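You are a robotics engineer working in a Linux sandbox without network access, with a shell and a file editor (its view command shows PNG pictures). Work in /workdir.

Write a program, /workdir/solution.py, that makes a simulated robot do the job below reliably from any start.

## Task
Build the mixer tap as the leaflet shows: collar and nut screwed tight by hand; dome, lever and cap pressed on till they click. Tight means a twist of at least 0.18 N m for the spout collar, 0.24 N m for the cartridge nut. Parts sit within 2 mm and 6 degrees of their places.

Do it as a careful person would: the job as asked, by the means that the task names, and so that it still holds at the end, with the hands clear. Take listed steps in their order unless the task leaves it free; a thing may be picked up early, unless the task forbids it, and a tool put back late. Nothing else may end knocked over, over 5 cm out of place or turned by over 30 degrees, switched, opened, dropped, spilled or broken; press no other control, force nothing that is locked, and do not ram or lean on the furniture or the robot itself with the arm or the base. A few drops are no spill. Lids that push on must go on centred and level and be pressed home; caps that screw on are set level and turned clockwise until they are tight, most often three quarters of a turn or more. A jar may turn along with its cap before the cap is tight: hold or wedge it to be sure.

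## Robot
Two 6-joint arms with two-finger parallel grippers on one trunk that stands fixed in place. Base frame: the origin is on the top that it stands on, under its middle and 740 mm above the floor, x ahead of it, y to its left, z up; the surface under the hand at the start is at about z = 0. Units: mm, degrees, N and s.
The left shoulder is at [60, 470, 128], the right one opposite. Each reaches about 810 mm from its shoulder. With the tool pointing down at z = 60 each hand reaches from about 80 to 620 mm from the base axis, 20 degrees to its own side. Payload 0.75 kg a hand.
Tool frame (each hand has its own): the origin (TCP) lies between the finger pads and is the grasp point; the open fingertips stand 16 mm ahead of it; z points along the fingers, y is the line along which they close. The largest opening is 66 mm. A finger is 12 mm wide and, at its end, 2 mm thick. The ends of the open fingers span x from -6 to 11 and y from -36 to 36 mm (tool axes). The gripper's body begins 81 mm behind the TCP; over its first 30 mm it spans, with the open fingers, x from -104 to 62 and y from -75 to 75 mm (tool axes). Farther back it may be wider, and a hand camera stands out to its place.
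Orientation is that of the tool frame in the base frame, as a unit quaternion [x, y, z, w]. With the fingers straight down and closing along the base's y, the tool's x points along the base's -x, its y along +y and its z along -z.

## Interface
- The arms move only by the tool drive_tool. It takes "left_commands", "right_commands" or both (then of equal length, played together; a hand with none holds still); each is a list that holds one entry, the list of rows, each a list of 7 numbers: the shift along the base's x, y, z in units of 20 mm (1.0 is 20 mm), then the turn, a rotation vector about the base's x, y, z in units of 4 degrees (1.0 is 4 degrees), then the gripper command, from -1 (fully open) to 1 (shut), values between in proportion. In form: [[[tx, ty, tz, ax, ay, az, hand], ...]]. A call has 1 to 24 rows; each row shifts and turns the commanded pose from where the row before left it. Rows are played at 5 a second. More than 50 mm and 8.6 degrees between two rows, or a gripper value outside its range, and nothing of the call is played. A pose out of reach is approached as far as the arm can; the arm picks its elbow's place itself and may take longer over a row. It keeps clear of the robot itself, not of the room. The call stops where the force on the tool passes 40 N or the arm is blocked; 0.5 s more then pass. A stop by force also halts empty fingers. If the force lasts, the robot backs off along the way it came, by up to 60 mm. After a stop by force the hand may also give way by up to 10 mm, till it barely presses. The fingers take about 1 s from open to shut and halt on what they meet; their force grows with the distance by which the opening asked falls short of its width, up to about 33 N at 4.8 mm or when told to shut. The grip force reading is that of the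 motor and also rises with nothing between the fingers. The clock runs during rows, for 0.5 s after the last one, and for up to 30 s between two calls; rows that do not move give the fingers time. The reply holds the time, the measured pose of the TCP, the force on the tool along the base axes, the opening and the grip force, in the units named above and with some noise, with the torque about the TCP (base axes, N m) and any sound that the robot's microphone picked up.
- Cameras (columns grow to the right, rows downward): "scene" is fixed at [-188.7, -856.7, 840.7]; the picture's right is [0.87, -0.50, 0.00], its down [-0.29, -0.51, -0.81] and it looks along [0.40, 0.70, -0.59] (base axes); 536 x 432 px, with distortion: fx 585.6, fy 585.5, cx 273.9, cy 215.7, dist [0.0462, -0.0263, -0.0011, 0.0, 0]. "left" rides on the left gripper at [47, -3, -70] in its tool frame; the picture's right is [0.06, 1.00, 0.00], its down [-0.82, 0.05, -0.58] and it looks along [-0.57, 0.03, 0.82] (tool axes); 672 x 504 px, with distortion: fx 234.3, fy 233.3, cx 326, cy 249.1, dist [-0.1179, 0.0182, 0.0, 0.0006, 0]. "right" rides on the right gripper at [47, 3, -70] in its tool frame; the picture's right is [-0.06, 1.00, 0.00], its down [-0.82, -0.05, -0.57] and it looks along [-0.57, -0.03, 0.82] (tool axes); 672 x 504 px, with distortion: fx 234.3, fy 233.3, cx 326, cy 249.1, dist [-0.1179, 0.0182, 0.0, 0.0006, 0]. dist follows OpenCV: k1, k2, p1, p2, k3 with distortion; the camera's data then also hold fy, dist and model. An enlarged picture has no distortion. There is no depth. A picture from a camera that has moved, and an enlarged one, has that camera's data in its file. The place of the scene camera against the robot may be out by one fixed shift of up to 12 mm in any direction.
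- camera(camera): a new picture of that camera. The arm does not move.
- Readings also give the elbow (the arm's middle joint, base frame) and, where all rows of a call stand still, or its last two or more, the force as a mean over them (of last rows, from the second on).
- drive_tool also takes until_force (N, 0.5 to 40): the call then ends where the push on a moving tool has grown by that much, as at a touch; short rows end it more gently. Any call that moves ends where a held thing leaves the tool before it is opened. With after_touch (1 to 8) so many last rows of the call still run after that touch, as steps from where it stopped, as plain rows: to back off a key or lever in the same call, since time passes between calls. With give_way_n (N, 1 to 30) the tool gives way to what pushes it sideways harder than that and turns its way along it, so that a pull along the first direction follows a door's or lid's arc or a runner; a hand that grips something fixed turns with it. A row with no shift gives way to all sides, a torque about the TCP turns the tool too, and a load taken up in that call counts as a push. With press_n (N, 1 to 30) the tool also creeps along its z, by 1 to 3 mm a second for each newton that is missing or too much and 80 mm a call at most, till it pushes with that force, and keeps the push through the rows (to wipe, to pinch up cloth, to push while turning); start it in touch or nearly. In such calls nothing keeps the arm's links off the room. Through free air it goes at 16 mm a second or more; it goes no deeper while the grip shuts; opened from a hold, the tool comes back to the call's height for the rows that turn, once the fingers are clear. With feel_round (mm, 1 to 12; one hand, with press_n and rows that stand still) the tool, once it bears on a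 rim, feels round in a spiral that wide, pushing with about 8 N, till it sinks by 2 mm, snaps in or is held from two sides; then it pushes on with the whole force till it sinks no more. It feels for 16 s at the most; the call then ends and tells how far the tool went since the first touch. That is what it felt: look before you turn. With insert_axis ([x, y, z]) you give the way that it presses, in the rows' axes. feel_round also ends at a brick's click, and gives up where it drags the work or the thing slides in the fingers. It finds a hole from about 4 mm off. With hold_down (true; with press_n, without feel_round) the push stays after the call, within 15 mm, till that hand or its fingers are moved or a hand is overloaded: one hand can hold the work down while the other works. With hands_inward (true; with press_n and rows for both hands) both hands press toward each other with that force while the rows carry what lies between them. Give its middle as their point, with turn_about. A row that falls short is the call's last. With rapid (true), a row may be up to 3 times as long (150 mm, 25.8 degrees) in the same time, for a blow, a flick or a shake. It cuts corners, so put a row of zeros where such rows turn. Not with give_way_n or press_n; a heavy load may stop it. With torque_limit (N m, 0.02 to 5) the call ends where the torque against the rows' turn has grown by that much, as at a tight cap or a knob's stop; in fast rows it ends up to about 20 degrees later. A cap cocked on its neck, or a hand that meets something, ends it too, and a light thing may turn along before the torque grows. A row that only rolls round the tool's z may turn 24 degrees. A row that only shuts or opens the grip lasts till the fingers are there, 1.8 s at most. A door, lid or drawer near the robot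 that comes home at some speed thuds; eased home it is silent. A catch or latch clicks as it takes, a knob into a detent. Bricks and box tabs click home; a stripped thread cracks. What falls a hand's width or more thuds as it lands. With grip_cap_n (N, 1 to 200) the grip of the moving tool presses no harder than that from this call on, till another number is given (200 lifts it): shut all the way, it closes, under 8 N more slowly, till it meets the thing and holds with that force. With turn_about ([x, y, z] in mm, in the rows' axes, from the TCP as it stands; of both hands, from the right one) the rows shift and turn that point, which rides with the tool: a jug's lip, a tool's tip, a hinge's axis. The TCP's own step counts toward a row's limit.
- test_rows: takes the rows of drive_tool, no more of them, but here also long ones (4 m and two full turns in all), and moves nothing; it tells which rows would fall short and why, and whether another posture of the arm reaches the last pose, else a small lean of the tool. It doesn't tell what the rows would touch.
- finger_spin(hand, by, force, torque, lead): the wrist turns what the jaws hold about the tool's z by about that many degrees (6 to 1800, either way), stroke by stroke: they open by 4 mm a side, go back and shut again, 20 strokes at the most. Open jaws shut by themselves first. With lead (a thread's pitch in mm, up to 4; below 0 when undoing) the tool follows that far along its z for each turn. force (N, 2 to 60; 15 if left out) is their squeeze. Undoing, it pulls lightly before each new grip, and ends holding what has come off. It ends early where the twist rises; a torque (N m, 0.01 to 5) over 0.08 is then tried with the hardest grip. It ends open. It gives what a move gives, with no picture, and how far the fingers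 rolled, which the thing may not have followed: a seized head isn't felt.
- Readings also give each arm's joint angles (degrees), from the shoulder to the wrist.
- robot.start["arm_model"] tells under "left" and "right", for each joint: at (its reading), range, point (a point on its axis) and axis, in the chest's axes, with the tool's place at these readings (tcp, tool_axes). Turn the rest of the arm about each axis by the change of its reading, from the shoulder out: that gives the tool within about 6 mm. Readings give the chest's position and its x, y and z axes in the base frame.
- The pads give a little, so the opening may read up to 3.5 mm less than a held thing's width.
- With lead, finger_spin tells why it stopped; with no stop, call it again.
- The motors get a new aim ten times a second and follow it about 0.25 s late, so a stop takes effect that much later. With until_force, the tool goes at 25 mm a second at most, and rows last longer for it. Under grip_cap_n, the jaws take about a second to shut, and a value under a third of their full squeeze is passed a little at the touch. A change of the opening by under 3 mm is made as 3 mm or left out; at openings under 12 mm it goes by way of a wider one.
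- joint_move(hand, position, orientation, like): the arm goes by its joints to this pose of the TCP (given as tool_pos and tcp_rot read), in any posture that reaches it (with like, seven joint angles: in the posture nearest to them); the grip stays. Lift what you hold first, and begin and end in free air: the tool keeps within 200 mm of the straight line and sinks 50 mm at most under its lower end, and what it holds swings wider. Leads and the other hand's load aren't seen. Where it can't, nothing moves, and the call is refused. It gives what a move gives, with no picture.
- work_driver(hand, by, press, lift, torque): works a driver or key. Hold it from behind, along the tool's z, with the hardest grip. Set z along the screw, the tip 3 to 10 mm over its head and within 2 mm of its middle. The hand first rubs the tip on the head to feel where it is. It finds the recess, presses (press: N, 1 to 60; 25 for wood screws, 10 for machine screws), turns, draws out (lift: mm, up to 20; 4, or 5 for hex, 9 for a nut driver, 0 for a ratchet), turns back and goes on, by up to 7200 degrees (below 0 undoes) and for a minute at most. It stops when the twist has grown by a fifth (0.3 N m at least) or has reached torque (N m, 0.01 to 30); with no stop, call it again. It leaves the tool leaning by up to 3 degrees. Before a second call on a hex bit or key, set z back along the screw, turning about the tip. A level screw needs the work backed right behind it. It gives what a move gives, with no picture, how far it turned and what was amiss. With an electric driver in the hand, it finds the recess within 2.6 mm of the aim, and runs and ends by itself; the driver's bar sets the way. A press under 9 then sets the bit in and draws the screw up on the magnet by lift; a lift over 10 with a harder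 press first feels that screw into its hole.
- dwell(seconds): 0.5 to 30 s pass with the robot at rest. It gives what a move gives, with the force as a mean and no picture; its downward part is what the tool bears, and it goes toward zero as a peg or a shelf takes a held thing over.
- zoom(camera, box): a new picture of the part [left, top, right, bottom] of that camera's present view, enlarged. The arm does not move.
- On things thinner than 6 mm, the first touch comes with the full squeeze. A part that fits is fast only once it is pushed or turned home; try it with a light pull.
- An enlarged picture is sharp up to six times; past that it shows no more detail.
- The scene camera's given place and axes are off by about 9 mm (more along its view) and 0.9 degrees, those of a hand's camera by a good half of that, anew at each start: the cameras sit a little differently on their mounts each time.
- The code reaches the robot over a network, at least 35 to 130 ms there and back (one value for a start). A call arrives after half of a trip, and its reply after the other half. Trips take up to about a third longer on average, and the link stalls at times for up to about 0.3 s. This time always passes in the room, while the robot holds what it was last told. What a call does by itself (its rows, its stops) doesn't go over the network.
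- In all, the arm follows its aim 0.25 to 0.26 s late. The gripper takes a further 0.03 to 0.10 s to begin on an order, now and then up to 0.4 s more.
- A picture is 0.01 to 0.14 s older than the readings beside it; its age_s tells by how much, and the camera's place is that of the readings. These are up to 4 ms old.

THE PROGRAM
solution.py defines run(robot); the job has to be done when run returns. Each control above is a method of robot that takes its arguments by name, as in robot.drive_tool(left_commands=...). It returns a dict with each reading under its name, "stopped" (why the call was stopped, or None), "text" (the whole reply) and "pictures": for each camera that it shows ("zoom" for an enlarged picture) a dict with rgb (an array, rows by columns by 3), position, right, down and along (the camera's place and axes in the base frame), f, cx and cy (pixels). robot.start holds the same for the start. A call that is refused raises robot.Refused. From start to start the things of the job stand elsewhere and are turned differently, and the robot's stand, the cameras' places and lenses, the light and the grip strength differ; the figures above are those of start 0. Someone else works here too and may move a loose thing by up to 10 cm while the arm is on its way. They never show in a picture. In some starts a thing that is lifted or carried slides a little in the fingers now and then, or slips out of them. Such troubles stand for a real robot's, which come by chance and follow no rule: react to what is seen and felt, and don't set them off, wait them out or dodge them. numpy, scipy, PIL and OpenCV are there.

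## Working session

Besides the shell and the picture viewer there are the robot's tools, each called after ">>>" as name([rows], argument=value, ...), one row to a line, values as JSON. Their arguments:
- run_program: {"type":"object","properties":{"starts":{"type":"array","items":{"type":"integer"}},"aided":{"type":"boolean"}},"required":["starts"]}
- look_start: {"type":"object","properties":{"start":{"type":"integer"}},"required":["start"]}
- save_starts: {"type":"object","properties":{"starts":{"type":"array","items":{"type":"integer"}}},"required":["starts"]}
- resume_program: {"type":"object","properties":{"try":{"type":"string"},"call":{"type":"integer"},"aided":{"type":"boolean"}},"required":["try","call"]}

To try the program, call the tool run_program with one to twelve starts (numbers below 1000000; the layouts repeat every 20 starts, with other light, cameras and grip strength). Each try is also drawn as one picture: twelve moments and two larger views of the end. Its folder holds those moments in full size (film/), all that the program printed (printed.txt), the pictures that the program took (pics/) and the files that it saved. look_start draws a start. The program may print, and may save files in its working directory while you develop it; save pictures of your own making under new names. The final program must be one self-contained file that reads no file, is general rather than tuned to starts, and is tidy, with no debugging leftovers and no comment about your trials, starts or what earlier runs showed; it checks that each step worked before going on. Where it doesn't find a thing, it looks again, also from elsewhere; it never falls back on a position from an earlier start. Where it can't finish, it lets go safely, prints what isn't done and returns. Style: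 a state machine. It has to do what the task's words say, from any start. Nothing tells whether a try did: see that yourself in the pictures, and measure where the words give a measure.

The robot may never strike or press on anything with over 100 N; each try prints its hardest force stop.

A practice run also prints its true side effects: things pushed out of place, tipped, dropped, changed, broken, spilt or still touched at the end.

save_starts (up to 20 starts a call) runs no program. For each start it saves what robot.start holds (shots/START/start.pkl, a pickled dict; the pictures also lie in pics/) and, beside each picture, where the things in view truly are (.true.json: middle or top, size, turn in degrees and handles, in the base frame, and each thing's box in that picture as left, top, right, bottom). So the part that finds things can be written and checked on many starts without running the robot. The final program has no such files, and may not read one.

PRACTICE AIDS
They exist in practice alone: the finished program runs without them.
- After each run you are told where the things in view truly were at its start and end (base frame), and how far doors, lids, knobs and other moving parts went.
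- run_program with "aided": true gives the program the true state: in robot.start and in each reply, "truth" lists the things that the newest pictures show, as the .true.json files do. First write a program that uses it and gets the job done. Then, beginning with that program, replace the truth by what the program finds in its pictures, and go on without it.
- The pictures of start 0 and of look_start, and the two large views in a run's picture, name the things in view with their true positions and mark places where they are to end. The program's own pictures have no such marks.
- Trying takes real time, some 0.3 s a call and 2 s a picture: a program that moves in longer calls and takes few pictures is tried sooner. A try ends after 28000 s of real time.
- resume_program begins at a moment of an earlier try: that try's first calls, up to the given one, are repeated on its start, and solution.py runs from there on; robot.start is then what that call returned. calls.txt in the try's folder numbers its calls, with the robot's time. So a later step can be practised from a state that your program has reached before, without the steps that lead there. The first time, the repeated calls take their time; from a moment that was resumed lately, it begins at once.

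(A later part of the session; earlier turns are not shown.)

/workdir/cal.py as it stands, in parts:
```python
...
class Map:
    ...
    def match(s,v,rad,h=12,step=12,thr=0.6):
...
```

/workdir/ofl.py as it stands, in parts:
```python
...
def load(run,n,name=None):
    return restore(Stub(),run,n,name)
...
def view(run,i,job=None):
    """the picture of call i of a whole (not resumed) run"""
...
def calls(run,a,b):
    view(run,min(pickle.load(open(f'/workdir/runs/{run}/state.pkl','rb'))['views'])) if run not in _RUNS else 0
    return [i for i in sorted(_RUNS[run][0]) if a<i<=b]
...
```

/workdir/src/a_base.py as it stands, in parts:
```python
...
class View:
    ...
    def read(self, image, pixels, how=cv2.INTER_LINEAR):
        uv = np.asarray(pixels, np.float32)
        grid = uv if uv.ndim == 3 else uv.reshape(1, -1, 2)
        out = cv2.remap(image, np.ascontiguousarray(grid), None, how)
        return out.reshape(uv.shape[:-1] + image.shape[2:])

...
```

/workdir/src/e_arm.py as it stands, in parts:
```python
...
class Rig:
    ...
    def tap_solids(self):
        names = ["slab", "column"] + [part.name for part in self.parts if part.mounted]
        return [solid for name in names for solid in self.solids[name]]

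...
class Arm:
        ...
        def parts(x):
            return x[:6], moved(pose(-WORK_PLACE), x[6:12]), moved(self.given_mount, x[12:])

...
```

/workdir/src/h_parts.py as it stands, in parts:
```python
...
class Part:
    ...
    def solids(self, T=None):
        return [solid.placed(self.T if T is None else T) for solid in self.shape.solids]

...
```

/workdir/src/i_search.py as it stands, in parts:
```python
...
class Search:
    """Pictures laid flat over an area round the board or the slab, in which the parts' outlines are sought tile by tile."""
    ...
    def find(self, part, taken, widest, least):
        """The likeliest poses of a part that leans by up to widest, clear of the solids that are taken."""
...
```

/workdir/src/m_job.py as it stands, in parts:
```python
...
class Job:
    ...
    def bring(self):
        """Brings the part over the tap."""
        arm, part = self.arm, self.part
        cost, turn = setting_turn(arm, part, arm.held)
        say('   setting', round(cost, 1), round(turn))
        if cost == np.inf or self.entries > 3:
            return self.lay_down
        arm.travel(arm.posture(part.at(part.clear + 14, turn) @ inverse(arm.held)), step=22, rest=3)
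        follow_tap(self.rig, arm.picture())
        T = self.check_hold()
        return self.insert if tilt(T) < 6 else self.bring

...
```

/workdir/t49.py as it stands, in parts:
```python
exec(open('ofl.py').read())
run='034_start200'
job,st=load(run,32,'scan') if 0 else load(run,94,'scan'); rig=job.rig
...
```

>>> run_program(starts=[200,202,203,205,206,208,209,210,212,214,216,219], aided=true)

```text
start 200: the program did not end by itself; ended at 260 s after 92 calls; force stops 0; side effects: none; picture: runs/035_start200/film.png
truly, at the start (base frame, mm): slide ring middle [470.0, 255.0, 27.0], turned 180.0 degrees; tap spout middle [416.0, 155.0, 52.0], turned -90.0 degrees; slide ring middle [380.0, 255.0, 27.0], turned 180.0 degrees; tap cartridge middle [479.0, -133.0, 54.0], turned 5.0 degrees; spout collar middle [261.0, 224.0, 19.0], turned 115.0 degrees; cartridge nut middle [420.0, -175.0, 23.0], turned -90.0 degrees; dome cover middle [488.0, -208.0, 22.0], turned -101.0 degrees; tap lever middle [447.0, -275.0, 32.0], turned -90.0 degrees; lever cap middle [330.0, -265.0, 26.0], turned -90.0 degrees; tap body middle [370.0, -15.0, 87.0], turned -90.0 degrees; tap parts board middle [370.0, -15.0, 31.0], turned -90.0 degrees; mixer tap leaflet middle [672.0, -90.0, 133.0], turned -93.0 degrees
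truly, at the end (base frame, mm): slide ring middle [470.0, 255.0, 27.0], turned 180.0 degrees; tap spout middle [416.0, 155.0, 52.0], turned -90.0 degrees; slide ring middle [380.0, 255.0, 27.0], turned 180.0 degrees; tap cartridge middle [479.0, -133.0, 54.0], turned 5.0 degrees; spout collar middle [261.0, 224.0, 19.0], turned 115.0 degrees; cartridge nut middle [419.0, -175.0, 23.0], turned -95.0 degrees; dome cover middle [488.0, -208.0, 22.0], turned -101.0 degrees; tap lever middle [447.0, -275.0, 32.0], turned -90.0 degrees; lever cap middle [330.0, -265.0, 26.0], turned -90.0 degrees; tap body middle [370.0, -15.0, 87.0], turned -90.0 degrees; tap parts board middle [370.0, -15.0, 31.0], turned -90.0 degrees; orange t-shirt middle [672.0, -434.0, 44.0], its own corners (two of the hem, then the upper outer ends) [[680.0, -527.0, 3.0], [654.0, -423.0, 2.0], [801.0, -514.0, 12.0], [613.0, -502.0, 1.0]], the middle of its top edge [704.0, -323.0, 5.0], 12% lying open

start 202: the program ran to its end; ended at 1098 s after 300 calls; force stops 3, the hardest at 49 N; side effects: mixer nut is still touched; picture: runs/035_start202/film.png
truly, at the start (base frame, mm): slide ring middle [470.0, 255.0, 27.0], turned 180.0 degrees; tap spout middle [416.0, 155.0, 52.0], turned -90.0 degrees; slide ring middle [380.0, 255.0, 27.0], turned 180.0 degrees; tap cartridge middle [521.0, 68.0, 54.0], turned 40.0 degrees; spout collar middle [205.0, 202.0, 17.0], turned -40.0 degrees; cartridge nut middle [420.0, -211.0, 23.0], turned 131.0 degrees; dome cover middle [528.0, -195.0, 22.0], turned -160.0 degrees; tap lever middle [447.0, -275.0, 32.0], turned -90.0 degrees; lever cap middle [330.0, -265.0, 26.0], turned -90.0 degrees; tap body middle [370.0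, -15.0, 87.0], turned -90.0 degrees; tap parts board middle [370.0, -15.0, 31.0], turned -90.0 degrees; mixer tap leaflet middle [690.0, -10.0, 133.0], turned -88.0 degrees
truly, at the end (base frame, mm): slide ring middle [470.0, 255.0, 27.0], turned 180.0 degrees; tap spout middle [416.0, 155.0, 52.0], turned -90.0 degrees; slide ring middle [380.0, 255.0, 27.0], turned 180.0 degrees; tap cartridge middle [521.0, 68.0, 54.0], turned 40.0 degrees; spout collar middle [251.0, 146.0, 19.0], turned 134.0 degrees; cartridge nut middle [369.0, -16.0, 225.0], turned -158.0 degrees; dome cover middle [528.0, -195.0, 22.0], turned -160.0 degrees; tap lever middle [471.0, -197.0, 27.0], turned -99.0 degrees; lever cap middle [330.0, -265.0, 26.0], turned -90.0 degrees; tap body middle [370.0, -15.0, 87.0], turned -90.0 degrees; tap parts board middle [370.0, -15.0, 31.0], turned -90.0 degrees; mixer tap leaflet middle [690.0, -10.0, 133.0], turned -88.0 degrees
collar ok 12
lever FAILED 28
nut ok 18

start 203: the program ran to its end; ended at 1338 s after 345 calls; force stops 0; side effects: none; picture: runs/035_start203/film.png
truly, at the start (base frame, mm): slide ring middle [470.0, 205.0, 27.0], turned 180.0 degrees; tap spout middle [416.0, 105.0, 52.0], turned -90.0 degrees; slide ring middle [380.0, 205.0, 27.0], turned 180.0 degrees; tap cartridge middle [516.0, -16.0, 54.0], turned 54.0 degrees; spout collar middle [260.0, 177.0, 19.0], turned -70.0 degrees; cartridge nut middle [420.0, -225.0, 23.0], turned -90.0 degrees; dome cover middle [535.0, -211.0, 21.0], turned 164.0 degrees; tap lever middle [447.0, -325.0, 32.0], turned -90.0 degrees; lever cap middle [330.0, -315.0, 26.0], turned -90.0 degrees; tap body middle [370.0, -65.0, 87.0], turned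 -90.0 degrees; tap parts board middle [370.0, -65.0, 31.0], turned -90.0 degrees; mixer tap leaflet middle [680.0, -92.0, 133.0], turned -91.0 degrees
truly, at the end (base frame, mm): slide ring middle [470.0, 205.0, 27.0], turned 180.0 degrees; tap spout middle [416.0, 105.0, 52.0], turned -90.0 degrees; slide ring middle [380.0, 205.0, 27.0], turned 180.0 degrees; tap cartridge middle [516.0, -16.0, 54.0], turned 54.0 degrees; spout collar middle [251.0, 95.0, 19.0], turned -90.0 degrees; cartridge nut middle [421.0, -229.0, 23.0], turned -90.0 degrees; dome cover middle [535.0, -211.0, 21.0], turned 164.0 degrees; tap lever middle [364.0, -168.0, 27.0], turned -174.0 degrees; lever cap middle [290.0, -381.0, 22.0], turned -89.0 degrees; mixer tap leaflet middle [680.0, -92.0, 133.0], turned -91.0 degrees; tap body middle [370.0, -65.0, 87.0], turned -90.0 degrees; tap parts board middle [370.0, -65.0, 31.0], turned -90.0 degrees
cap ok 16
collar ok 12
lever FAILED 28

start 205: the program ran to its end; ended at 1259 s after 362 calls; force stops 0; side effects: mixer collar is still touched; picture: runs/035_start205/film.png
truly, at the start (base frame, mm): slide ring middle [470.0, 205.0, 27.0], turned 180.0 degrees; tap spout middle [416.0, 105.0, 52.0], turned -90.0 degrees; slide ring middle [380.0, 205.0, 27.0], turned 180.0 degrees; tap cartridge middle [596.0, -263.0, 17.0], turned 91.0 degrees; spout collar middle [170.0, 71.0, 7.0], turned -57.0 degrees; cartridge nut middle [510.0, -129.0, 23.0], turned -177.0 degrees; dome cover middle [399.0, -193.0, 22.0], turned -83.0 degrees; tap lever middle [447.0, -325.0, 32.0], turned -90.0 degrees; lever cap middle [330.0, -315.0, 26.0], turned -90.0 degrees; tap body middle [370.0, -65.0, 87.0], turned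 -90.0 degrees; tap parts board middle [370.0, -65.0, 31.0], turned -90.0 degrees
truly, at the end (base frame, mm): slide ring middle [470.0, 205.0, 27.0], turned 180.0 degrees; tap spout middle [416.0, 105.0, 52.0], turned -90.0 degrees; slide ring middle [380.0, 205.0, 27.0], turned 180.0 degrees; tap cartridge middle [294.0, -390.0, 30.0], turned -90.0 degrees; spout collar middle [372.0, -64.0, 183.0], turned -130.0 degrees; cartridge nut middle [510.0, -129.0, 23.0], turned -177.0 degrees; dome cover middle [391.0, -191.0, 22.0], turned -81.0 degrees; tap lever middle [447.0, -326.0, 33.0], turned -90.0 degrees; lever cap middle [330.0, -315.0, 26.0], turned -90.0 degrees; tap body middle [370.0, -65.0, 87.0], turned -90.0 degrees; tap parts board middle [370.0, -65.0, 31.0], turned -90.0 degrees; mixer tap leaflet middle [696.0, 31.0, 133.0], turned -96.0 degrees
dome FAILED 28
cartridge ok 12
collar ok 20

start 206: the program ran to its end; ended at 1476 s after 382 calls; force stops 0; side effects: mixer button is still touched; picture: runs/035_start206/film.png
truly, at the start (base frame, mm): slide ring middle [470.0, 255.0, 27.0], turned 180.0 degrees; tap spout middle [416.0, 155.0, 52.0], turned -90.0 degrees; slide ring middle [380.0, 255.0, 27.0], turned 180.0 degrees; tap cartridge middle [340.0, -175.0, 56.0], turned -90.0 degrees; spout collar middle [199.0, 218.0, 15.0], turned 134.0 degrees; cartridge nut middle [523.0, -108.0, 23.0], turned -40.0 degrees; dome cover middle [432.0, -190.0, 22.0], turned 135.0 degrees; tap lever middle [447.0, -275.0, 32.0], turned -90.0 degrees; lever cap middle [330.0, -265.0, 26.0], turned -90.0 degrees; tap body middle [370.0, -15.0, 87.0], turned -90.0 degrees; tap parts board middle [370.0, -15.0,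 31.0], turned -90.0 degrees; mixer tap leaflet middle [670.0, 0.0, 133.0], turned -89.0 degrees
truly, at the end (base frame, mm): slide ring middle [470.0, 255.0, 27.0], turned 180.0 degrees; tap spout middle [290.0, 219.0, 32.0], turned -60.0 degrees; slide ring middle [380.0, 255.0, 27.0], turned 180.0 degrees; tap cartridge middle [293.0, -334.0, 30.0], turned 90.0 degrees; spout collar middle [198.0, 218.0, 15.0], turned 134.0 degrees; cartridge nut middle [523.0, -108.0, 23.0], turned -40.0 degrees; dome cover middle [432.0, -190.0, 22.0], turned 135.0 degrees; tap lever middle [447.0, -275.0, 32.0], turned -90.0 degrees; lever cap middle [370.0, -14.0, 230.0], turned -135.0 degrees; tap body middle [370.0, -15.0, 87.0], turned -90.0 degrees; tap parts board middle [370.0, -15.0, 31.0], turned -90.0 degrees; mixer tap leaflet middle [670.0, 0.0, 133.0], turned -89.0 degrees
cartridge ok 16
spout FAILED 28
cap ok 16

start 208: the program ran to its end; ended at 1517 s after 424 calls; force stops 0; side effects: mixer nut on the floor; mixer collar is still touched; picture: runs/035_start208/film.png
truly, at the start (base frame, mm): slide ring middle [470.0, 255.0, 27.0], turned 180.0 degrees; tap spout middle [416.0, 155.0, 52.0], turned -90.0 degrees; slide ring middle [380.0, 255.0, 27.0], turned 180.0 degrees; tap cartridge middle [551.0, 23.0, 17.0], turned 5.0 degrees; spout collar middle [187.0, 201.0, 13.0], turned 60.0 degrees; cartridge nut middle [383.0, -160.0, 23.0], turned 69.0 degrees; dome cover middle [524.0, -124.0, 22.0], turned -78.0 degrees; tap lever middle [447.0, -275.0, 32.0], turned -90.0 degrees; lever cap middle [330.0, -265.0, 26.0], turned -90.0 degrees; tap body middle [370.0, -15.0, 87.0], turned -90.0 degrees; tap parts board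 middle [370.0, -15.0, 31.0], turned -90.0 degrees
truly, at the end (base frame, mm): slide ring middle [470.0, 255.0, 27.0], turned 180.0 degrees; tap spout middle [416.0, 155.0, 52.0], turned -90.0 degrees; slide ring middle [380.0, 255.0, 27.0], turned 180.0 degrees; tap cartridge middle [551.0, 23.0, 17.0], turned 5.0 degrees; spout collar middle [370.0, -14.0, 183.0], turned -25.0 degrees; dome cover middle [524.0, -124.0, 22.0], turned -78.0 degrees; tap lever middle [427.0, -295.0, 25.0], turned -32.0 degrees; lever cap middle [330.0, -265.0, 26.0], turned -90.0 degrees; tap body middle [370.0, -14.0, 87.0], turned -90.0 degrees; tap parts board middle [370.0, -15.0, 31.0], turned -90.0 degrees; mixer tap leaflet middle [690.0, -15.0, 133.0], turned -90.0 degrees; orange t-shirt middle [671.0, -431.0, 40.0], its own corners (two of the hem, then the upper outer ends) [[680.0, -528.0, 2.0], [653.0, -422.0, 2.0], [801.0, -514.0, 12.0], [611.0, -500.0, 1.0]], the middle of its top edge [706.0, -322.0, 4.0], 12% lying open
nut FAILED 28
lever WRONG WAY UP 22
collar WRONG WAY UP 12

start 209: the program ran to its end; ended at 1210 s after 324 calls; force stops 0; side effects: mixer spout is still touched; picture: runs/035_start209/film.png
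truly, at the start (base frame, mm): slide ring middle [470.0, 255.0, 27.0], turned 180.0 degrees; tap spout middle [416.0, 155.0, 52.0], turned -90.0 degrees; slide ring middle [380.0, 255.0, 27.0], turned 180.0 degrees; tap cartridge middle [416.0, -213.0, 54.0], turned 84.0 degrees; spout collar middle [199.0, 205.0, 15.0], turned -14.0 degrees; cartridge nut middle [519.0, -67.0, 23.0], turned -35.0 degrees; dome cover middle [485.0, -207.0, 22.0], turned 47.0 degrees; tap lever middle [447.0, -275.0, 32.0], turned -90.0 degrees; lever cap middle [330.0, -265.0, 26.0], turned -90.0 degrees; tap body middle [370.0, -15.0, 87.0], turned -90.0 degrees; tap parts board middle [370.0, -15.0, 31.0], turned -90.0 degrees; mixer tap leaflet middle [682.0, -1.0, 133.0], turned -93.0 degrees
truly, at the end (base frame, mm): slide ring middle [471.0, 256.0, 27.0], turned -180.0 degrees; tap spout middle [299.0, -20.0, 212.0], turned -84.0 degrees; slide ring middle [383.0, 240.0, 24.0], turned -144.0 degrees; tap cartridge middle [292.0, -343.0, 30.0], turned 92.0 degrees; spout collar middle [196.0, 206.0, 15.0], turned -18.0 degrees; cartridge nut middle [249.0, 107.0, 23.0], turned -6.0 degrees; dome cover middle [485.0, -207.0, 22.0], turned 47.0 degrees; tap lever middle [447.0, -276.0, 32.0], turned -89.0 degrees; lever cap middle [330.0, -265.0, 26.0], turned -90.0 degrees; tap body middle [370.0, -15.0, 87.0], turned -90.0 degrees; tap parts board middle [370.0, -15.0, 31.0], turned -90.0 degrees; mixer tap leaflet middle [682.0, -1.0, 133.0], turned -93.0 degrees; orange t-shirt middle [672.0, -434.0, 44.0], its own corners (two of the hem, then the upper outer ends) [[680.0, -527.0, 3.0], [654.0, -423.0, 2.0], [801.0, -514.0, 12.0], [613.0, -502.0, 1.0]], the middle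 of its top edge [704.0, -323.0, 5.0], 12% lying open
cartridge ok 12
nut ok 12
spout ok 26

start 210: the program ran to its end; ended at 1065 s after 268 calls; force stops 0; side effects: mixer collar is still touched; picture: runs/035_start210/film.png
truly, at the start (base frame, mm): slide ring middle [470.0, 255.0, 27.0], turned 180.0 degrees; tap spout middle [416.0, 155.0, 52.0], turned -90.0 degrees; slide ring middle [380.0, 255.0, 27.0], turned 180.0 degrees; tap cartridge middle [340.0, -175.0, 56.0], turned -90.0 degrees; spout collar middle [222.0, 200.0, 19.0], turned -28.0 degrees; cartridge nut middle [527.0, -126.0, 23.0], turned -16.0 degrees; dome cover middle [509.0, -17.0, 22.0], turned -90.0 degrees; tap lever middle [447.0, -275.0, 32.0], turned -90.0 degrees; lever cap middle [330.0, -265.0, 26.0], turned -90.0 degrees; tap body middle [370.0, -15.0, 87.0], turned -90.0 degrees; tap parts board middle [370.0, -15.0, 31.0], turned -90.0 degrees; mixer tap leaflet middle [678.0, 34.0, 133.0], turned -93.0 degrees
truly, at the end (base frame, mm): slide ring middle [470.0, 255.0, 27.0], turned 180.0 degrees; tap spout middle [416.0, 155.0, 52.0], turned -90.0 degrees; slide ring middle [364.0, 314.0, 15.0], turned -170.0 degrees; tap cartridge middle [398.0, -118.0, 30.0], turned 102.0 degrees; spout collar middle [368.0, -15.0, 185.0], turned -83.0 degrees; cartridge nut middle [527.0, -126.0, 23.0], turned -16.0 degrees; dome cover middle [451.0, -173.0, 22.0], turned -77.0 degrees; tap lever middle [447.0, -275.0, 32.0], turned -90.0 degrees; lever cap middle [330.0, -265.0, 26.0], turned -90.0 degrees; tap body middle [370.0, -15.0, 87.0], turned -90.0 degrees; tap parts board middle [370.0, -15.0, 31.0], turned -90.0 degrees; mixer tap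 leaflet middle [678.0, 34.0, 133.0], turned -93.0 degrees; orange t-shirt middle [672.0, -434.0, 44.0], its own corners (two of the hem, then the upper outer ends) [[680.0, -527.0, 3.0], [654.0, -423.0, 2.0], [801.0, -514.0, 12.0], [613.0, -502.0, 1.0]], the middle of its top edge [704.0, -323.0, 5.0], 12% lying open
dome ok 12
cartridge FAILED 28
collar ok 12

start 212: the program ran to its end; ended at 1273 s after 347 calls; force stops 0; side effects: mixer nut is still touched; mixer nut was dropped, not set down; mixer lever was dropped, not set down; picture: runs/035_start212/film.png
truly, at the start (base frame, mm): slide ring middle [470.0, 255.0, 27.0], turned 180.0 degrees; tap spout middle [416.0, 155.0, 52.0], turned -90.0 degrees; slide ring middle [380.0, 255.0, 27.0], turned 180.0 degrees; tap cartridge middle [362.0, -212.0, 54.0], turned -148.0 degrees; spout collar middle [203.0, 148.0, 17.0], turned 13.0 degrees; cartridge nut middle [496.0, -92.0, 23.0], turned -19.0 degrees; dome cover middle [543.0, -208.0, 18.0], turned 159.0 degrees; tap lever middle [447.0, -275.0, 32.0], turned -90.0 degrees; lever cap middle [330.0, -265.0, 26.0], turned -90.0 degrees; tap body middle [370.0, -15.0, 87.0], turned -90.0 degrees; tap parts board middle [370.0, -15.0, 31.0], turned -90.0 degrees; mixer tap leaflet middle [690.0, -15.0, 133.0], turned -90.0 degrees
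truly, at the end (base frame, mm): slide ring middle [470.0, 255.0, 27.0], turned 180.0 degrees; tap spout middle [416.0, 155.0, 52.0], turned -90.0 degrees; slide ring middle [380.0, 255.0, 27.0], turned 180.0 degrees; tap cartridge middle [362.0, -212.0, 54.0], turned -148.0 degrees; spout collar middle [203.0, 148.0, 17.0], turned 13.0 degrees; cartridge nut middle [370.0, -15.0, 227.0], turned 19.0 degrees; dome cover middle [543.0, -208.0, 18.0], turned 159.0 degrees; tap lever middle [322.0, -86.0, 61.0], turned 98.0 degrees; lever cap middle [252.0, -132.0, 19.0], turned 175.0 degrees; tap body middle [370.0, -15.0, 87.0], turned -90.0 degrees; tap parts board middle [370.0, -15.0, 31.0], turned -90.0 degrees; mixer tap leaflet middle [690.0, -15.0, 133.0], turned -90.0 degrees
cap ok 12
lever FAILED 28
nut ok 18

start 214: the program ran to its end; ended at 952 s after 364 calls; force stops 0; side effects: none; picture: runs/035_start214/film.png
truly, at the start (base frame, mm): slide ring middle [470.0, 255.0, 27.0], turned 180.0 degrees; tap spout middle [416.0, 155.0, 52.0], turned -90.0 degrees; slide ring middle [380.0, 255.0, 27.0], turned 180.0 degrees; tap cartridge middle [499.0, 88.0, 54.0], turned -98.0 degrees; spout collar middle [174.0, 159.0, 7.0], turned -50.0 degrees; cartridge nut middle [385.0, -174.0, 23.0], turned -97.0 degrees; dome cover middle [460.0, -156.0, 22.0], turned -123.0 degrees; tap lever middle [447.0, -275.0, 31.0], turned -90.0 degrees; lever cap middle [330.0, -265.0, 26.0], turned -90.0 degrees; tap body middle [370.0, -15.0, 87.0], turned -90.0 degrees; tap parts board middle [370.0, -15.0, 31.0], turned -90.0 degrees; mixer tap leaflet middle [680.0, 62.0, 133.0], turned -87.0 degrees
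truly, at the end (base frame, mm): slide ring middle [470.0, 255.0, 27.0], turned 180.0 degrees; tap spout middle [416.0, 155.0, 52.0], turned -90.0 degrees; slide ring middle [380.0, 255.0, 27.0], turned 180.0 degrees; tap cartridge middle [242.0, 105.0, 54.0], turned -82.0 degrees; spout collar middle [174.0, 159.0, 7.0], turned -50.0 degrees; cartridge nut middle [385.0, -174.0, 23.0], turned -97.0 degrees; dome cover middle [490.0, -175.0, 22.0], turned -175.0 degrees; tap lever middle [447.0, -275.0, 31.0], turned -90.0 degrees; lever cap middle [319.0, -472.0, 7.0], turned -31.0 degrees; tap body middle [370.0, -15.0, 87.0], turned -90.0 degrees; tap parts board middle [370.0, -15.0, 31.0], turned -90.0 degrees; mixer tap leaflet middle [680.0, 62.0, 133.0], turned -87.0 degrees
cartridge ok 12
dome ok 12
cap FAILED 28

start 216: the program did not end by itself; ended at 253 s after 92 calls; force stops 0; side effects: none; picture: runs/035_start216/film.png
truly, at the start (base frame, mm): slide ring middle [470.0, 255.0, 27.0], turned 180.0 degrees; tap spout middle [416.0, 155.0, 52.0], turned -90.0 degrees; slide ring middle [380.0, 255.0, 27.0], turned 180.0 degrees; tap cartridge middle [523.0, -182.0, 53.0], turned -78.0 degrees; spout collar middle [270.0, 193.0, 19.0], turned 12.0 degrees; cartridge nut middle [514.0, -107.0, 23.0], turned 21.0 degrees; dome cover middle [449.0, -200.0, 22.0], turned 159.0 degrees; tap lever middle [447.0, -275.0, 32.0], turned -90.0 degrees; lever cap middle [330.0, -265.0, 26.0], turned -90.0 degrees; tap body middle [370.0, -15.0, 87.0], turned -90.0 degrees; tap parts board middle [370.0, -15.0, 31.0], turned -90.0 degrees; mixer tap leaflet middle [672.0, 17.0, 133.0], turned -88.0 degrees
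truly, at the end (base frame, mm): slide ring middle [470.0, 255.0, 27.0], turned 180.0 degrees; tap spout middle [416.0, 155.0, 52.0], turned -90.0 degrees; slide ring middle [380.0, 255.0, 27.0], turned 180.0 degrees; tap cartridge middle [523.0, -182.0, 53.0], turned -78.0 degrees; spout collar middle [270.0, 193.0, 19.0], turned 12.0 degrees; cartridge nut middle [514.0, -107.0, 23.0], turned 21.0 degrees; dome cover middle [436.0, -196.0, 22.0], turned 162.0 degrees; tap lever middle [447.0, -275.0, 32.0], turned -90.0 degrees; lever cap middle [330.0, -265.0, 26.0], turned -90.0 degrees; tap body middle [370.0, -15.0, 87.0], turned -90.0 degrees; tap parts board middle [370.0, -15.0, 31.0], turned -90.0 degrees; orange t-shirt middle [672.0, -434.0, 44.0], its own corners (two of the hem, then the upper outer ends) [[680.0, -527.0, 3.0], [654.0, -423.0, 2.0], [801.0, -514.0, 12.0], [613.0, -502.0, 1.0]], the middle of its top edge [704.0, -323.0, 5.0], 12% lying open

start 219: the simulator could not run this start; take another
```

```bash
cd /workdir; for s in 200 216; do ls runs/035_start$s; cat runs/035_start$s/printed.txt; tail -14 runs/035_start$s/log.txt | cut -c1-160; tail -2 runs/035_start$s/calls.txt | cut -c1-200; done; ls runs/035_start219
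```

```text
calls.txt
ck.pkl
ck_start.pkl
film
film.png
log.txt
pics
printed.txt
solution.py
   refit nut 0.64 164 [-0.95  0.39 -0.32  0.03  0.08 -0.  ]
   part [  48.27 -158.36   27.45] tilt 0.9 yaw -0.3 truth d [-0.3 -0.5  0.6] tilt 0 yaw -1.0 open 39.7
STATE bring nut right call 66 t 202.4 real 782
   setting 0.2 -21
   # 67 drive_tool heard: thud
SETBACK nut bring dropped in row 12
STATE recover nut right call 68 t 209.5 real 801
STATE scan nut right call 70 t 213.3 real 808
    runners cartridge [(0.54, [108.0, -120.0, 56.0]), (0.12, [114.0, -61.0, 55.0]), (0.07, [84.0, -101.0, 46.0])]
    runners cap [(0.93, [-40.0, -249.0, 27.0]), (0.52, [48.0, -160.0, 20.0]), (0.38, [-34.0, -162.0, 17.0])]
    runners spout [(0.59, [48.0, 168.0, 54.0]), (0.16, [12.0, 197.0, 54.0]), (0.13, [-127.0, 309.0, 54.0])]
    runners lower slide ring [(0.98, [99.0, 270.0, 27.0]), (0.94, [99.0, 268.0, 27.0]), (0.89, [10.0, 270.0, 27.0])]
    runners upper slide ring [(0.89, [10.0, 270.0, 27.0]), (0.87, [-110.0, 238.0, 27.0]), (0.87, [10.0, 268.0, 27.0])]
    runners dome [(0.87, [118.0, -194.0, 22.0]), (0.44, [-28.0, -161.0, 22.0]), (0.42, [-108.0, 240.0, 22.0])]
91 260.0 s drive_tool
92 260.1 s camera
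calls.txt
ck.pkl
ck_start.pkl
film
film.png
log.txt
pics
printed.txt
solution.py
   refit dome 0.57 112 [ 0.05 -0.34  0.96 -0.48 -0.89  0.03]
        miss [  1.26  -1.54 -10.08] side 1.99
        miss [ 0.84 -0.8  -3.88] side 1.14
        miss [0.2  0.28 1.56] side -0.12
   at part [0.2  0.26 1.55 0.09 0.01 0.02] [-1.  -0.1  1.3]
   refit dome 0.51 106 [ 0.69 -0.06 -0.05  1.16 -0.59  0.01]
   part [  78.3  -186.56   30.93] tilt 0.8 yaw -0.4 truth d [-0.4 -0.5  0.1] tilt 0 yaw -111.0 open 50.3
STATE bring dome right call 66 t 197.6 real 777
   setting 0.2 -6
   # 67 drive_tool heard: thud
SETBACK dome bring dropped in row 14
STATE recover dome right call 68 t 204.6 real 793
STATE scan dome right call 70 t 208.2 real 798
    runners cartridge [(0.47, [152.0, -168.0, 56.0])]
91 253.1 s drive_tool
92 253.1 s camera
ck.pkl
ck_start.pkl
log.txt
pics
printed.txt
solution.py
```

```bash
cd /workdir && python - <<'EOF'
import re,glob
for f in sorted(glob.glob('runs/035_start*/log.txt')):
    st=[(m[1],m[2],int(m[3])) for m in re.finditer(r'STATE (\w+) (.*?) (?:left|right) call \d+ t \S+ real (\d+)',open(f).read())]
    print(f[5:17],[(a[1][:4],b[2]-a[2]) for a,b in zip(st,st[1:]) if b[2]-a[2]>250], open(f).read().split('\n')[-2][:40])
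EOF
```

```text
035_start200 []     runners dome [(0.87, [118.0, -194.0,
035_start202 [('coll', 1435), ('coll', 300), ('leve', 614)] real 6446 cpu 1235
035_start203 [('cap', 1578), ('cap', 343), ('coll', 406), ('coll', 264), ('leve', 553), ('leve', 260), ('leve', 351)] real 7239 cpu 1403
035_start205 [('dome', 1560), ('coll', 342), ('coll', 267)] real 6541 cpu 1242
035_start206 [('cart', 1263), ('cart', 279), ('spou', 477), ('spou', 251), ('cap', 331)] real 7507 cpu 1476
035_start208 [('nut', 1306), ('nut', 327), ('nut', 1445), ('nut', 542), ('nut', 1462), ('nut', 251)] real 10265 cpu 1393
035_start209 [('cart', 1253), ('cart', 271), ('nut', 362), ('nut', 257), ('spou', 438), ('spou', 325), ('spou', 279)] real 6696 cpu 1263
035_start210 [('dome', 1560), ('cart', 371), ('cart', 275)] real 6129 cpu 1164
035_start212 [('cap', 1576), ('leve', 587), ('leve', 470), ('leve', 549), ('nut', 265)] real 7078 cpu 1503
035_start214 [('cart', 1206), ('cart', 275), ('dome', 580)] real 4895 cpu 673
035_start216 []     runners cartridge [(0.47, [152.0, -1
035_start219 []     runners cartridge [(0.46, [52.0, -17
```

```bash
cd /workdir && free -m; cat /sys/fs/cgroup/memory.max /sys/fs/cgroup/memory.events /sys/fs/cgroup/memory.peak 2>/dev/null; dmesg 2>/dev/null | tail -5; nproc; df -h /workdir | tail -1; du -sh runs; tail -3 runs/035_start219/log.txt | cut -c1-200; cat runs/035_start219/printed.txt
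export OMP_NUM_THREADS=1 OPENBLAS_NUM_THREADS=1
cat > t50.py <<'EOF'
import resource
rss=lambda t: print(t,resource.getrusage(0).ru_maxrss//1024,'MB',round(time.process_time(),1),flush=True)
exec(open('ofl.py').read()); rss('import')
run='034_start200'
job,st=load(run,94,'scan'); rig=job.rig; rss('load')
views=[view(run,i,job) for i in calls(run,94,115)]; rss('views')
for v in views: v.screens=[]
taken=rig.tap_solids()+rig.solids['leaflet']
S=Search(views, rig.solids["board"][0], (-360, 405, -540, 540), taken); rss('search'); print(len(S.tiles),sum(len(t[1])>1 for t in S.tiles))
import cProfile,pstats
pr=cProfile.Profile(); pr.enable(); S.find(rig.parts[0],taken,25,.5); rss('ring'); S.find(rig.parts[-1],taken,180,.5); rss('cap'); pr.disable(); pstats.Stats(pr).sort_stats('cumtime').print_stats(22)
EOF
python t50.py | grep -v "^$" | cut -c1-130
```

```text
               total        used        free      shared  buff/cache   available
Mem:            3984         339        3677          13         183        3645
Swap:              0           0           0
2
/dev/vda        252G  6.4G   75G   8% /
4.7G	runs
STATE recover spout left call 71 t 214.1 real 835
STATE scan spout left call 73 t 218.2 real 843
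    runners cartridge [(0.46, [52.0, -174.0, 56.0]), (0.16, [49.0, -180.0, 56.0]), (0.1, [35.0, -180.0, 56.0])]
import 116 MB 1.5
load 122 MB 1.6
views 199 MB 2.5
search 409 MB 7.3
260 212
    runners lower slide ring [(0.95, [99.0, 270.0, 27.0]), (0.94, [100.0, 268.0, 25.0]), (0.89, [-108.0, 240.0, 27.0])]
ring 409 MB 11.2
    runners cap [(0.67, [36.0, -128.0, 20.0]), (0.5, [201.0, -281.0, 10.0]), (0.5, [125.0, -211.0, 22.0])]
cap 409 MB 70.2
         9404913 function calls in 62.886 seconds
   Ordered by: cumulative time
   List reduced from 154 to 22 due to restriction <22>
   ncalls  tottime  percall  cumtime  percall filename:lineno(function)
        2    0.017    0.009   62.885   31.443 /workdir/src/i_search.py:167(find)
      456    9.750    0.021   62.493    0.137 /workdir/src/i_search.py:142(_in_tile)
    26994   15.167    0.001   39.616    0.001 /workdir/src/i_search.py:128(_slide)
    26994    0.827    0.000    5.031    0.000 /workdir/src/g_shape.py:72(sketch)
    37310    1.141    0.000    4.356    0.000 /workdir/src/i_search.py:108(_windows)
    45866    0.885    0.000    3.964    0.000 /workdir/src/a_base.py:46(between)
     9436    0.176    0.000    2.939    0.000 /workdir/src/d_room.py:60(upright_to)
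   101348    0.850    0.000    2.607    0.000 /workdir/src/a_base.py:25(unit)
   208094    2.383    0.000    2.383    0.000 {method 'reduce' of 'numpy.ufunc' objects}
    59236    0.287    0.000    2.136    0.000 /workdir/src/a_base.py:54(rot)
    59236    1.823    0.000    1.823    0.000 {Rodrigues}
    73920    0.109    0.000    1.644    0.000 {method 'clip' of 'numpy.ndarray' objects}
   113160    1.467    0.000    1.543    0.000 /workdir/src/a_base.py:85(carry)
```

```bash
cd /workdir && tail -qn1 runs/032_*/log.txt | tr '\n' ';'; echo; sed -n 1,209p src/a_base.py | grep -n "class View" ; sed -n '/^class View/,$p' src/a_base.py; sed -n 20,70p src/a_base.py
```

```text
real 4136 cpu 250;real 4175 cpu 264;real 5895 cpu 403;real 5373 cpu 460;real 4620 cpu 303;real 4251 cpu 283;real 4356 cpu 254;real 3082 cpu 263;real 4264 cpu 280;real 4481 cpu 318;real 5416 cpu 294;real 4483 cpu 282;
139:class View:
class View:
    """One picture, with its camera's lens and best known pose."""

    def __init__(self, picture, T):
        self.rgb = np.ascontiguousarray(picture["rgb"])
        self.grey = cv2.cvtColor(self.rgb, cv2.COLOR_RGB2GRAY).astype(np.float32)
        self.tones = np.log(self.rgb.astype(np.float32) + 30)
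        self.f = np.array([picture["f"], picture.get("fy", picture["f"])])
        self.c = np.array([picture["cx"], picture["cy"]]) - 0.5
        self.dist = np.array(picture.get("dist", np.zeros(5)), float)
        self.T = T
        self.free = np.ones(self.grey.shape, np.uint8)
        self.arm, self.q, self.screens = None, None, []

    @property
    def eye(self):
        return self.T[:3, 3]

    def _bend(self, x, y):
        k1, k2, p1, p2, k3 = self.dist
        r2 = x * x + y * y
        return (1 + r2 * (k1 + r2 * (k2 + r2 * k3)),
                2 * p1 * x * y + p2 * (r2 + 2 * x * x), p1 * (r2 + 2 * y * y) + 2 * p2 * x * y)

    def pixels(self, points, T=None):
        T = self.T if T is None else T
        P = (np.asarray(points, float) - T[:3, 3]) @ T[:3, :3]
        depth = np.maximum(P[..., 2], 0.2 * np.hypot(P[..., 0], P[..., 1]) + 1e-6)
        x, y = P[..., 0] / depth, P[..., 1] / depth
        gain, dx, dy = self._bend(x, y)
        return np.stack([x * gain + dx, y * gain + dy], -1) * self.f + self.c

    def rays(self, pixels):
        seen = (np.asarray(pixels, float) - self.c) / self.f
        x, y = seen[..., 0], seen[..., 1]
        for _ in range(25):
            gain, dx, dy = self._bend(x, y)
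            x, y = (seen[..., 0] - dx) / gain, (seen[..., 1] - dy) / gain
        return unit(np.stack([x, y, np.ones_like(x)], -1) @ self.T[:3, :3].T)

    def on_level(self, pixels, height):
        rays = self.rays(pixels)
        return self.eye + rays * ((height - self.eye[2]) / rays[..., 2])[..., None]

    def read(self, image, pixels, how=cv2.INTER_LINEAR):
        uv = np.asarray(pixels, np.float32)
        grid = uv if uv.ndim == 3 else uv.reshape(1, -1, 2)
        out = cv2.remap(image, np.ascontiguousarray(grid), None, how)
        return out.reshape(uv.shape[:-1] + image.shape[2:])

    def shows(self, pixels):
        """Whether these pixels lie in the picture and clear of the fingers."""
        return self.read(self.free, pixels, cv2.INTER_NEAREST) > 0


def level_grid(x0, x1, y0, y1, height, step):
    x, y = np.meshgrid(np.arange(x0, x1 + 1e-6, step), np.arange(y0, y1 + 1e-6, step), indexing="ij")
    return np.stack([x, y, np.full_like(x, height)], -1)


def blur(image, sigma):
    return cv2.GaussianBlur(np.asarray(image, np.float32), (0, 0), sigma)


def summit(score):
    """Where a score map peaks, to a fraction of a cell; None if that is on its border."""
    i, j = np.unravel_index(score.argmax(), score.shape)
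    if not (0 < i < score.shape[0] - 1 and 0 < j < score.shape[1] - 1):
        return None
    row, column = score[i - 1:i + 2, j], score[i, j - 1:j + 2]
    return np.array([i, j]) + [(s[0] - s[2]) / (2 * (s[0] - 2 * s[1] + s[2]) - 1e-9) for s in (row, column)]
    """A move was cut short by a force or a torque."""


# ---------------------------------------------------------------- poses

def unit(v):
    v = np.asarray(v, float)
    return v / (np.linalg.norm(v, axis=-1, keepdims=True) + 1e-12)


def size(v):
    return float(np.linalg.norm(v))


def wrap(angle):
    return (angle + 180.0) % 360.0 - 180.0


def heading(v):
    return float(np.degrees(np.arctan2(v[1], v[0])))


def along(angle):
    return np.array([np.cos(np.radians(angle)), np.sin(np.radians(angle)), 0.0])


def between(a, b):
    return float(np.degrees(np.arccos(np.clip(unit(a) @ unit(b), -1, 1))))


def tilt(T):
    return between(T[:3, 2], Z)


def rot(vector):
    return cv2.Rodrigues(np.radians(np.asarray(vector, float)))[0]


def rotvec(R):
    skew = np.array([R[2, 1] - R[1, 2], R[0, 2] - R[2, 0], R[1, 0] - R[0, 1]]) / 2
    if np.trace(R) < -0.99:
        return np.degrees(cv2.Rodrigues(np.ascontiguousarray(R))[0].ravel())
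    return unit(skew) * np.degrees(np.arctan2(size(skew), (np.trace(R) - 1) / 2))


def squared_up(M):
    u, _, vt = np.linalg.svd(M)
    return u @ vt


def quaternion_matrix(quaternion):
```

```bash
cd /workdir && cat > t51.py <<'EOF'
"""t51.py RUN PART: short log of one part in the drop test"""
import sys,re
t=open(f'runs/{sys.argv[1]}/log.txt').read().split('\n'); on=False; name=sys.argv[2]
for l in t:
    if l.startswith('STATE'):
        on=name in l.split(' call')[0] and 'survey' not in l
        if on and l.split()[1] in ('scan','examine','lay_down','grasp'): print(l.split(' t ')[0][6:])
        continue
    if not on or re.match(r'\s+(miss|sink|at part|tap moved|#|setting [0-9])',l) or ('runners' in l and name not in l): continue
    if l.startswith('   refit') or l.startswith('   anew'):
        l=' '.join(l.split('[')[0].split()); print('  ',l); continue
    print(re.sub(r'\s+',' ',l.replace('.0,',',').replace('.0]',']'))[:150])
EOF
python t51.py 035_start202 lever; python t51.py 035_start203 lever
```

```text
examine lever left call 122
 examined 0.53 399 [ 0.43 0.86 -0.35 1.04 -2.99 -0.97]
 part [ 120.08 -260.14 11.65] tilt 3.2 yaw -1.0 truth d [-0.5 -0.2 2. ] tilt 2 yaw 0.0 open 66.0
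grasp lever right call 126
 plan right yaw 34 lean 28 pad [-0. 0. 14.]
   refit lever 0.57 349
   refit lever 0.57 243
 part [ 120.55 -262.5 42.31] tilt 2.8 yaw 1.6 truth d [-1.1 0.9 2.1] tilt 2 yaw 1.0 open 36.9
SETBACK lever bring dropped in row 14
scan lever right call 142
 runners lever [(0.47, [119, -201, 1]), (0.33, [188, 191, 48]), (0.33, [242, 203, -14])]
 runners lever [(0.05, [-48, -44, 54]), (-0, [-61, 70, 43]), (-0.01, [-57, 38, 27])]
examine lever right call 164
 either way 0.45 89 0.46 93
 examined 0.46 232 [-30.04 6.49 -10.09 -43.91 -77.11 151.04]
 part [ 88.18 -222.02 28.81] tilt 92.5 yaw -91.1 truth d [-8.8 28.6 38.1] tilt 90 yaw -9.0 open 66.0
grasp lever right call 168
 plan right yaw -7 lean 30 pad [ 4.79 -1.74 13.78]
   refit lever 0.49 242
SETBACK lever grasp the right arm stopped: stopped in row 3 (right hand): the force on the tool passed its limit at 46 N (the readings are from after 
examine lever right call 178
 either way 0.46 93 0.55 89
 examined 0.55 402 [ 26.91 -2.1 -1.17 21.1 141.61 -105.2 ]
 part [ 114.79 -226.5 27.68] tilt 88.6 yaw -98.8 truth d [-0.8 0.4 1.5] tilt 90 yaw -9.0 open 66.0
grasp lever right call 182
SETBACK lever grasp no hand can take it as it lies
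examine lever right call 184
 either way 0.41 90 0.46 92
 examined 0.46 362 [ -25.09 4.49 0.4 -23.19 -165.54 64.99]
 part [ 89.7 -222.02 28.08] tilt 92.3 yaw -96.7 truth d [-13.8 10.9 25.7] tilt 90 yaw -9.0 open 66.0
grasp lever right call 187
SETBACK lever grasp no hand can take it as it lies
examine lever right call 189
 either way 0.45 90 0.45 89
 examined 0.45 230 [ -1.69 -0.11 1.47 -29.98 2.47 0.66]
 part [ 88. -222.13 29.55] tilt 90.2 yaw -97.8 truth d [-10.4 28.3 36.3] tilt 90 yaw -9.0 open 66.0
grasp lever right call 192
 plan right yaw -8 lean 30 pad [ 3.17 -1.23 13.99]
   refit lever 0.53 286
SETBACK lever grasp the right arm stopped: stopped in row 3 (right hand): the force on the tool passed its limit at 49 N (the readings are from after 
examine lever right call 202
 either way 0.46 92 0.56 89
 examined 0.56 403 [ 26.54 -2.7 -0.86 21.65 142.33 -104.64]
 part [ 115.08 -226.78 27.84] tilt 88.7 yaw -98.9 truth d [-1.2 0.6 1.8] tilt 90 yaw -9.0 open 65.7
grasp lever right call 206
SETBACK lever grasp no hand can take it as it lies
examine lever right call 208
 either way 0.42 90 0.45 92
 examined 0.45 362 [ -24.93 4.85 0.53 -23.26 -165.37 65.68]
 part [ 90.15 -221.93 28.37] tilt 92.1 yaw -96.6 truth d [-14.2 10.7 25.3] tilt 90 yaw -9.0 open 65.7
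grasp lever right call 211
SETBACK lever grasp no hand can take it as it lies
examine lever right call 213
 either way 0.48 92 0.47 89
 examined 0.48 228 [ -0.94 0.35 0.46 -28. 4.19 2.04]
 part [ 89.21 -221.58 28.83] tilt 92.4 yaw -91.7 truth d [-10. 25.9 37.2] tilt 90 yaw -9.0 open 65.7
grasp lever right call 216
 plan right yaw -6 lean 30 pad [ 4.69 -1.99 13.78]
   refit lever 0.52 244
SETBACK lever grasp the right arm stopped: stopped in row 3 (right hand): the force on the tool passed its limit at 46 N (the readings are from after 
RESULT lever FAILED 28
examine lever right call 214
 examined 0.5 396 [ 0.6 0.96 0.81 0.61 -3.42 0.42]
 part [ 120.67 -259.84 12.81] tilt 3.5 yaw -1.6 truth d [-1. -1.1 1.1] tilt 2 yaw 0.0 open 65.6
grasp lever right call 218
 plan right yaw 25 lean 18 pad [-0. -0. 14.]
   refit lever 0.53 360
   refit lever 0.53 254
 part [ 118.52 -260.24 44.64] tilt 2.9 yaw 0.9 truth d [-1. 0. 0.9] tilt 2 yaw 0.0 open 37.2
SETBACK lever bring dropped in row 12
scan lever right call 234
 runners lever [(0.43, [186, -226, 51]), (0.3, [245, 182, -14]), (0.23, [238, -91, -9])]
 runners lever [(0.12, [-68, -93, 100]), (0.09, [-27, -80, 26]), (0.02, [-60, -91, 95])]
examine lever right call 256
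 either way 0.3 78 0.27 103
 examined 0.3 248 [ -3.97 -10.77 -11.5 138.82 -105.44 42.69]
SETBACK lever examine it is not where it was seen
examine lever right call 262
 either way 0.26 107 0.34 108
 examined 0.34 416 [ -6.31 -0.17 5.7 -15.32 24.26 -43.81]
SETBACK lever examine it is not where it was seen
examine lever left call 268
 either way 0.41 65 0.34 115
 examined 0.41 376 [ -2.35 -9.86 -9.23 -23.46 -43.99 59.77]
SETBACK lever examine it is not where it was seen
scan lever right call 274
 runners lever [(0.44, [190, 187, 45]), (0.38, [187, -229, 49]), (0.33, [200, 160, -13])]
 runners lever [(0.03, [53, 38, 62]), (0.02, [-21, -74, 82]), (0.01, [89, -35, 94])]
examine lever right call 295
 either way 0.28 89 0.38 90
 examined 0.38 320 [ 1.65 22.16 2.33 -125.5 10.11 117.85]
SETBACK lever examine it is not where it was seen
examine lever left call 301
 either way 0.32 85 0.34 71
 examined 0.34 295 [ -8.42 -8.79 -2.99 -63.96 43.25 63.62]
SETBACK lever examine it is not where it was seen
scan lever right call 307
 runners lever [(0.4, [184, -233, 46]), (0.3, [207, -164, -13]), (0.27, [247, 179, -14])]
 runners lever [(0.05, [32, -23, 110]), (0.02, [41, -26, 98]), (0.02, [-67, -96, 101])]
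examine lever right call 328
 either way 0.26 95 0.31 110
 examined 0.31 348 [ 14.71 -4.75 9.61 -109.53 -120.66 -50.81]
SETBACK lever examine it is not where it was seen
examine lever right call 334
 either way 0.36 108 0.35 71
 examined 0.36 377 [ 11.92 8.92 13.36 -84.65 10.03 54.33]
SETBACK lever examine it is not where it was seen
examine lever right call 339
 either way 0.35 72 0.24 107
 examined 0.35 356 [ -7.69 13.66 -1.04 122.66 106.83 19.24]
SETBACK lever examine it is not where it was seen
RESULT lever FAILED 28
real 7239 cpu 1403
```

```bash
cd /workdir && for a in "205 dome" "206 spout" "210 cartridge" "214 cap" ; do set -- $a; echo "=== $a"; python t51.py 035_start$1 $2 | sed -n '/dropped in/,$p' | cut -c1-120 | head -24; done
```

```text
=== 205 dome
SETBACK dome bring dropped in row 8
scan dome right call 70
 runners dome [(0.47, [216, 26, 24]), (0.46, [212, -84, 25]), (0.45, [210, -18, 28])]
 runners dome [(0.31, [-81, 15, 76]), (0.3, [-81, -12, 76]), (0.25, [-81, -60, 76])]
examine dome right call 92
 either way 0.66 109 0.62 73
 examined 0.66 142 [ -1.8 -6.67 -7.78 20.69 24.18 -36.04]
 part [219.99 24.62 21.72] tilt 108.9 yaw -101.0 truth d [-189.6 -151.6 3.5] tilt 0 yaw 9.0 open 66.0
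grasp dome right call 95
 plan right yaw -1 lean 42 pad [-0. 0. 9.5]
   refit dome 0.27 111
   anew 0.4 89
SETBACK dome grasp it no longer lies as it did
examine dome right call 99
 either way 0.64 143 0.56 39
 examined 0.64 148 [ -6.39 -2.17 -3.07 -1.23 -34.01 1.7 ]
 part [213.61 22.45 18.65] tilt 142.9 yaw -105.6 truth d [-186.6 -149.1 11.3] tilt 0 yaw 9.0 open 66.0
grasp dome right call 101
 plan right yaw 6 lean 35 pad [0.41 2.01 6.79]
   refit dome 0.63 146
SETBACK dome grasp the fingers did not close on it
examine dome right call 113
 either way 0.44 79 0.43 106
 examined 0.44 151 [ 2.71 1.49 2.25 0.37 4.1 -1.72]
=== 206 spout
SETBACK spout bring dropped in row 18
scan spout left call 164
 runners spout [(0.41, [-30, 176, 23]), (0.31, [-32, 181, 39]), (0.31, [-28, 177, 28])]
 runners spout [(-0.09, [-63, 55, 49]), (-0.1, [32, 78, 118]), (-0.1, [128, 98, 45])]
examine spout left call 186
 either way 0.47 92 0.46 85
 examined 0.47 533 [ -0.24 0.59 0.46 -17.59 43.34 -4.19]
 part [ 50.92 159.37 38.14] tilt 92.4 yaw 12.5 truth d [-12.1 -6.6 -45.4] tilt 90 yaw -74.0 open 66.0
grasp spout left call 190
SETBACK spout grasp no hand can take it as it lies
examine spout left call 192
 either way 0.47 89 0.43 90
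 examined 0.47 718 [ -0.28 1.07 -0.46 12.61 -36.62 1.98]
 part [ 50.64 160.44 37.68] tilt 89.5 yaw 15.5 truth d [ 0.2 -1.1 0. ] tilt 90 yaw -74.0 open 66.0
grasp spout left call 195
 plan left yaw -74 lean 14 pad [ 0. 0. 42.5]
   refit spout 0.47 589
   anew 0.47 589
   refit spout 0.51 381
 part [ 49.24 160.48 95.91] tilt 89.4 yaw 15.7 truth d [ 0.7 -0.8 0.1] tilt 89 yaw -64.0 open 51.1
 setting inf 6
lay_down spout left call 208
 place [-80. 320. 37.74] [-0.87 -0.5 0. ] [-0.5 0.87 0. ]
   refit spout 0.52 378
=== 210 cartridge
SETBACK cartridge bring dropped in row 9
scan cartridge right call 134
 runners cartridge [(0.18, [-3, -106, 33]), (0.1, [28, -158, 46])]
 runners cartridge [(0.16, [-48, -93, 60]), (0.13, [-7, -71, 68])]
examine cartridge right call 156
 either way 0.42 157 0.39 56
 examined 0.42 85 [19.94 -7.28 1.79 2.81 17.86 7.69]
 key 0 0.0 next 0.0
 part [ -0.87 -127.4 74.69] tilt 156.9 yaw -98.8 truth d [26.2 7.7 -4.6] tilt 90 yaw 102.0 open 66.0
grasp cartridge right call 159
 plan right yaw -71 lean 32 pad [ 0. 0. 22.]
   refit cartridge 0.27 110
   anew 0.31 101
 key 0 0.0 next 0.0
SETBACK cartridge grasp it no longer lies as it did
examine cartridge right call 164
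 either way 0.53 141 0.43 39
 examined 0.53 78 [-16.86 11.21 -2.3 -8.05 -30.88 -14.5 ]
 key 0 0.0 next 0.0
 part [ -17.73 -116.18 72.39] tilt 140.8 yaw -100.7 truth d [19.3 5.7 -8.6] tilt 90 yaw 102.0 open 66.0
grasp cartridge right call 166
 plan right yaw 4 lean 33 pad [-0. 0. 22.]
   refit cartridge 0.32 111
   anew 0.37 97
=== 214 cap
SETBACK cap bring dropped in row 17
 on tap cap 0.33 70 [-1.16 -0.01 -0.91 -0.29 1.44 -0. ]
 on tap cap 0.45 72 [-3.66 -0.64 2.03 -0.27 -2.37 0.03]
 part [ -3.66 -0.64 212.03] tilt 2.4 yaw 0.0 truth d [ -47.4 -456.4 -207.4] tilt 180 yaw 59.0 open 65.9
 thumb 10 [ -1.14 -2.71 203.82] F [ 0.3 -1.3 1. ] 3.2
 thumb 16 [ -1.37 -3.1 193.4 ] F [-0.6 0.4 1. ] 3.2
 thumb 22 [ -2.48 -4.06 184.05] F [-0.7 -0.7 0.3] 3.2
 thumb 27 [ -3.83 -6.19 173.98] F [-1.2 -1.4 0.1] 3.2
 thumb 32 [ -4.32 -7.41 167.17] F [-0.9 -0.1 0.7] 3.2
 thumb 37 [ -5.25 -9.97 157.62] F [-1.9 -1.3 0. ] 3.2
 thumb 42 [ -5.35 -10.16 153.48] F [-0.3 0.4 4.7] 3.2
 on tap cap 0.27 72 [-1.4 2.44 0.78 1.64 -0.05 -0.01]
 on tap cap 0.5 68 [-4.48 0.73 3.14 3.13 0.76 -0.02]
 part [ -4.48 0.73 213.14] tilt 3.2 yaw 0.0 truth d [ -46.7 -457.6 -208.5] tilt 180 yaw 59.0 open 65.9
 thumb 10 [ -1.64 -2.86 200.86] F [-2.4 -3.3 -1. ] 3.0
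 thumb 16 [ -1.46 -3.21 193.28] F [-0.4 -0.4 0.1] 3.0
 thumb 22 [ -2.77 -5.57 180.3 ] F [-2.2 -4.1 -0.9] 3.0
 thumb 27 [ -2.43 -5.47 176.37] F [-0.8 -0.3 1.1] 3.0
 thumb 32 [ -4.18 -6.86 166.66] F [-0.5 -1.3 -0.2] 3.0
 thumb 37 [ -3.99 -7.83 159.39] F [-1.2 -0.2 0.9] 3.0
 thumb 42 [ -5.03 -9.71 151.96] F [-1. -1.4 1.7] 3.0
 on tap cap 0.26 72 [-2.73 0.75 1.69 0.72 -0.24 0.01]
 on tap cap 0.48 76 [-4.1 1.51 0.29 -1.81 -0.62 0.04]
 part [ -4.1 1.51 210.29] tilt 1.9 yaw 0.0 truth d [ -47.1 -458.6 -205.7] tilt 180 yaw 59.0 open 65.5
```

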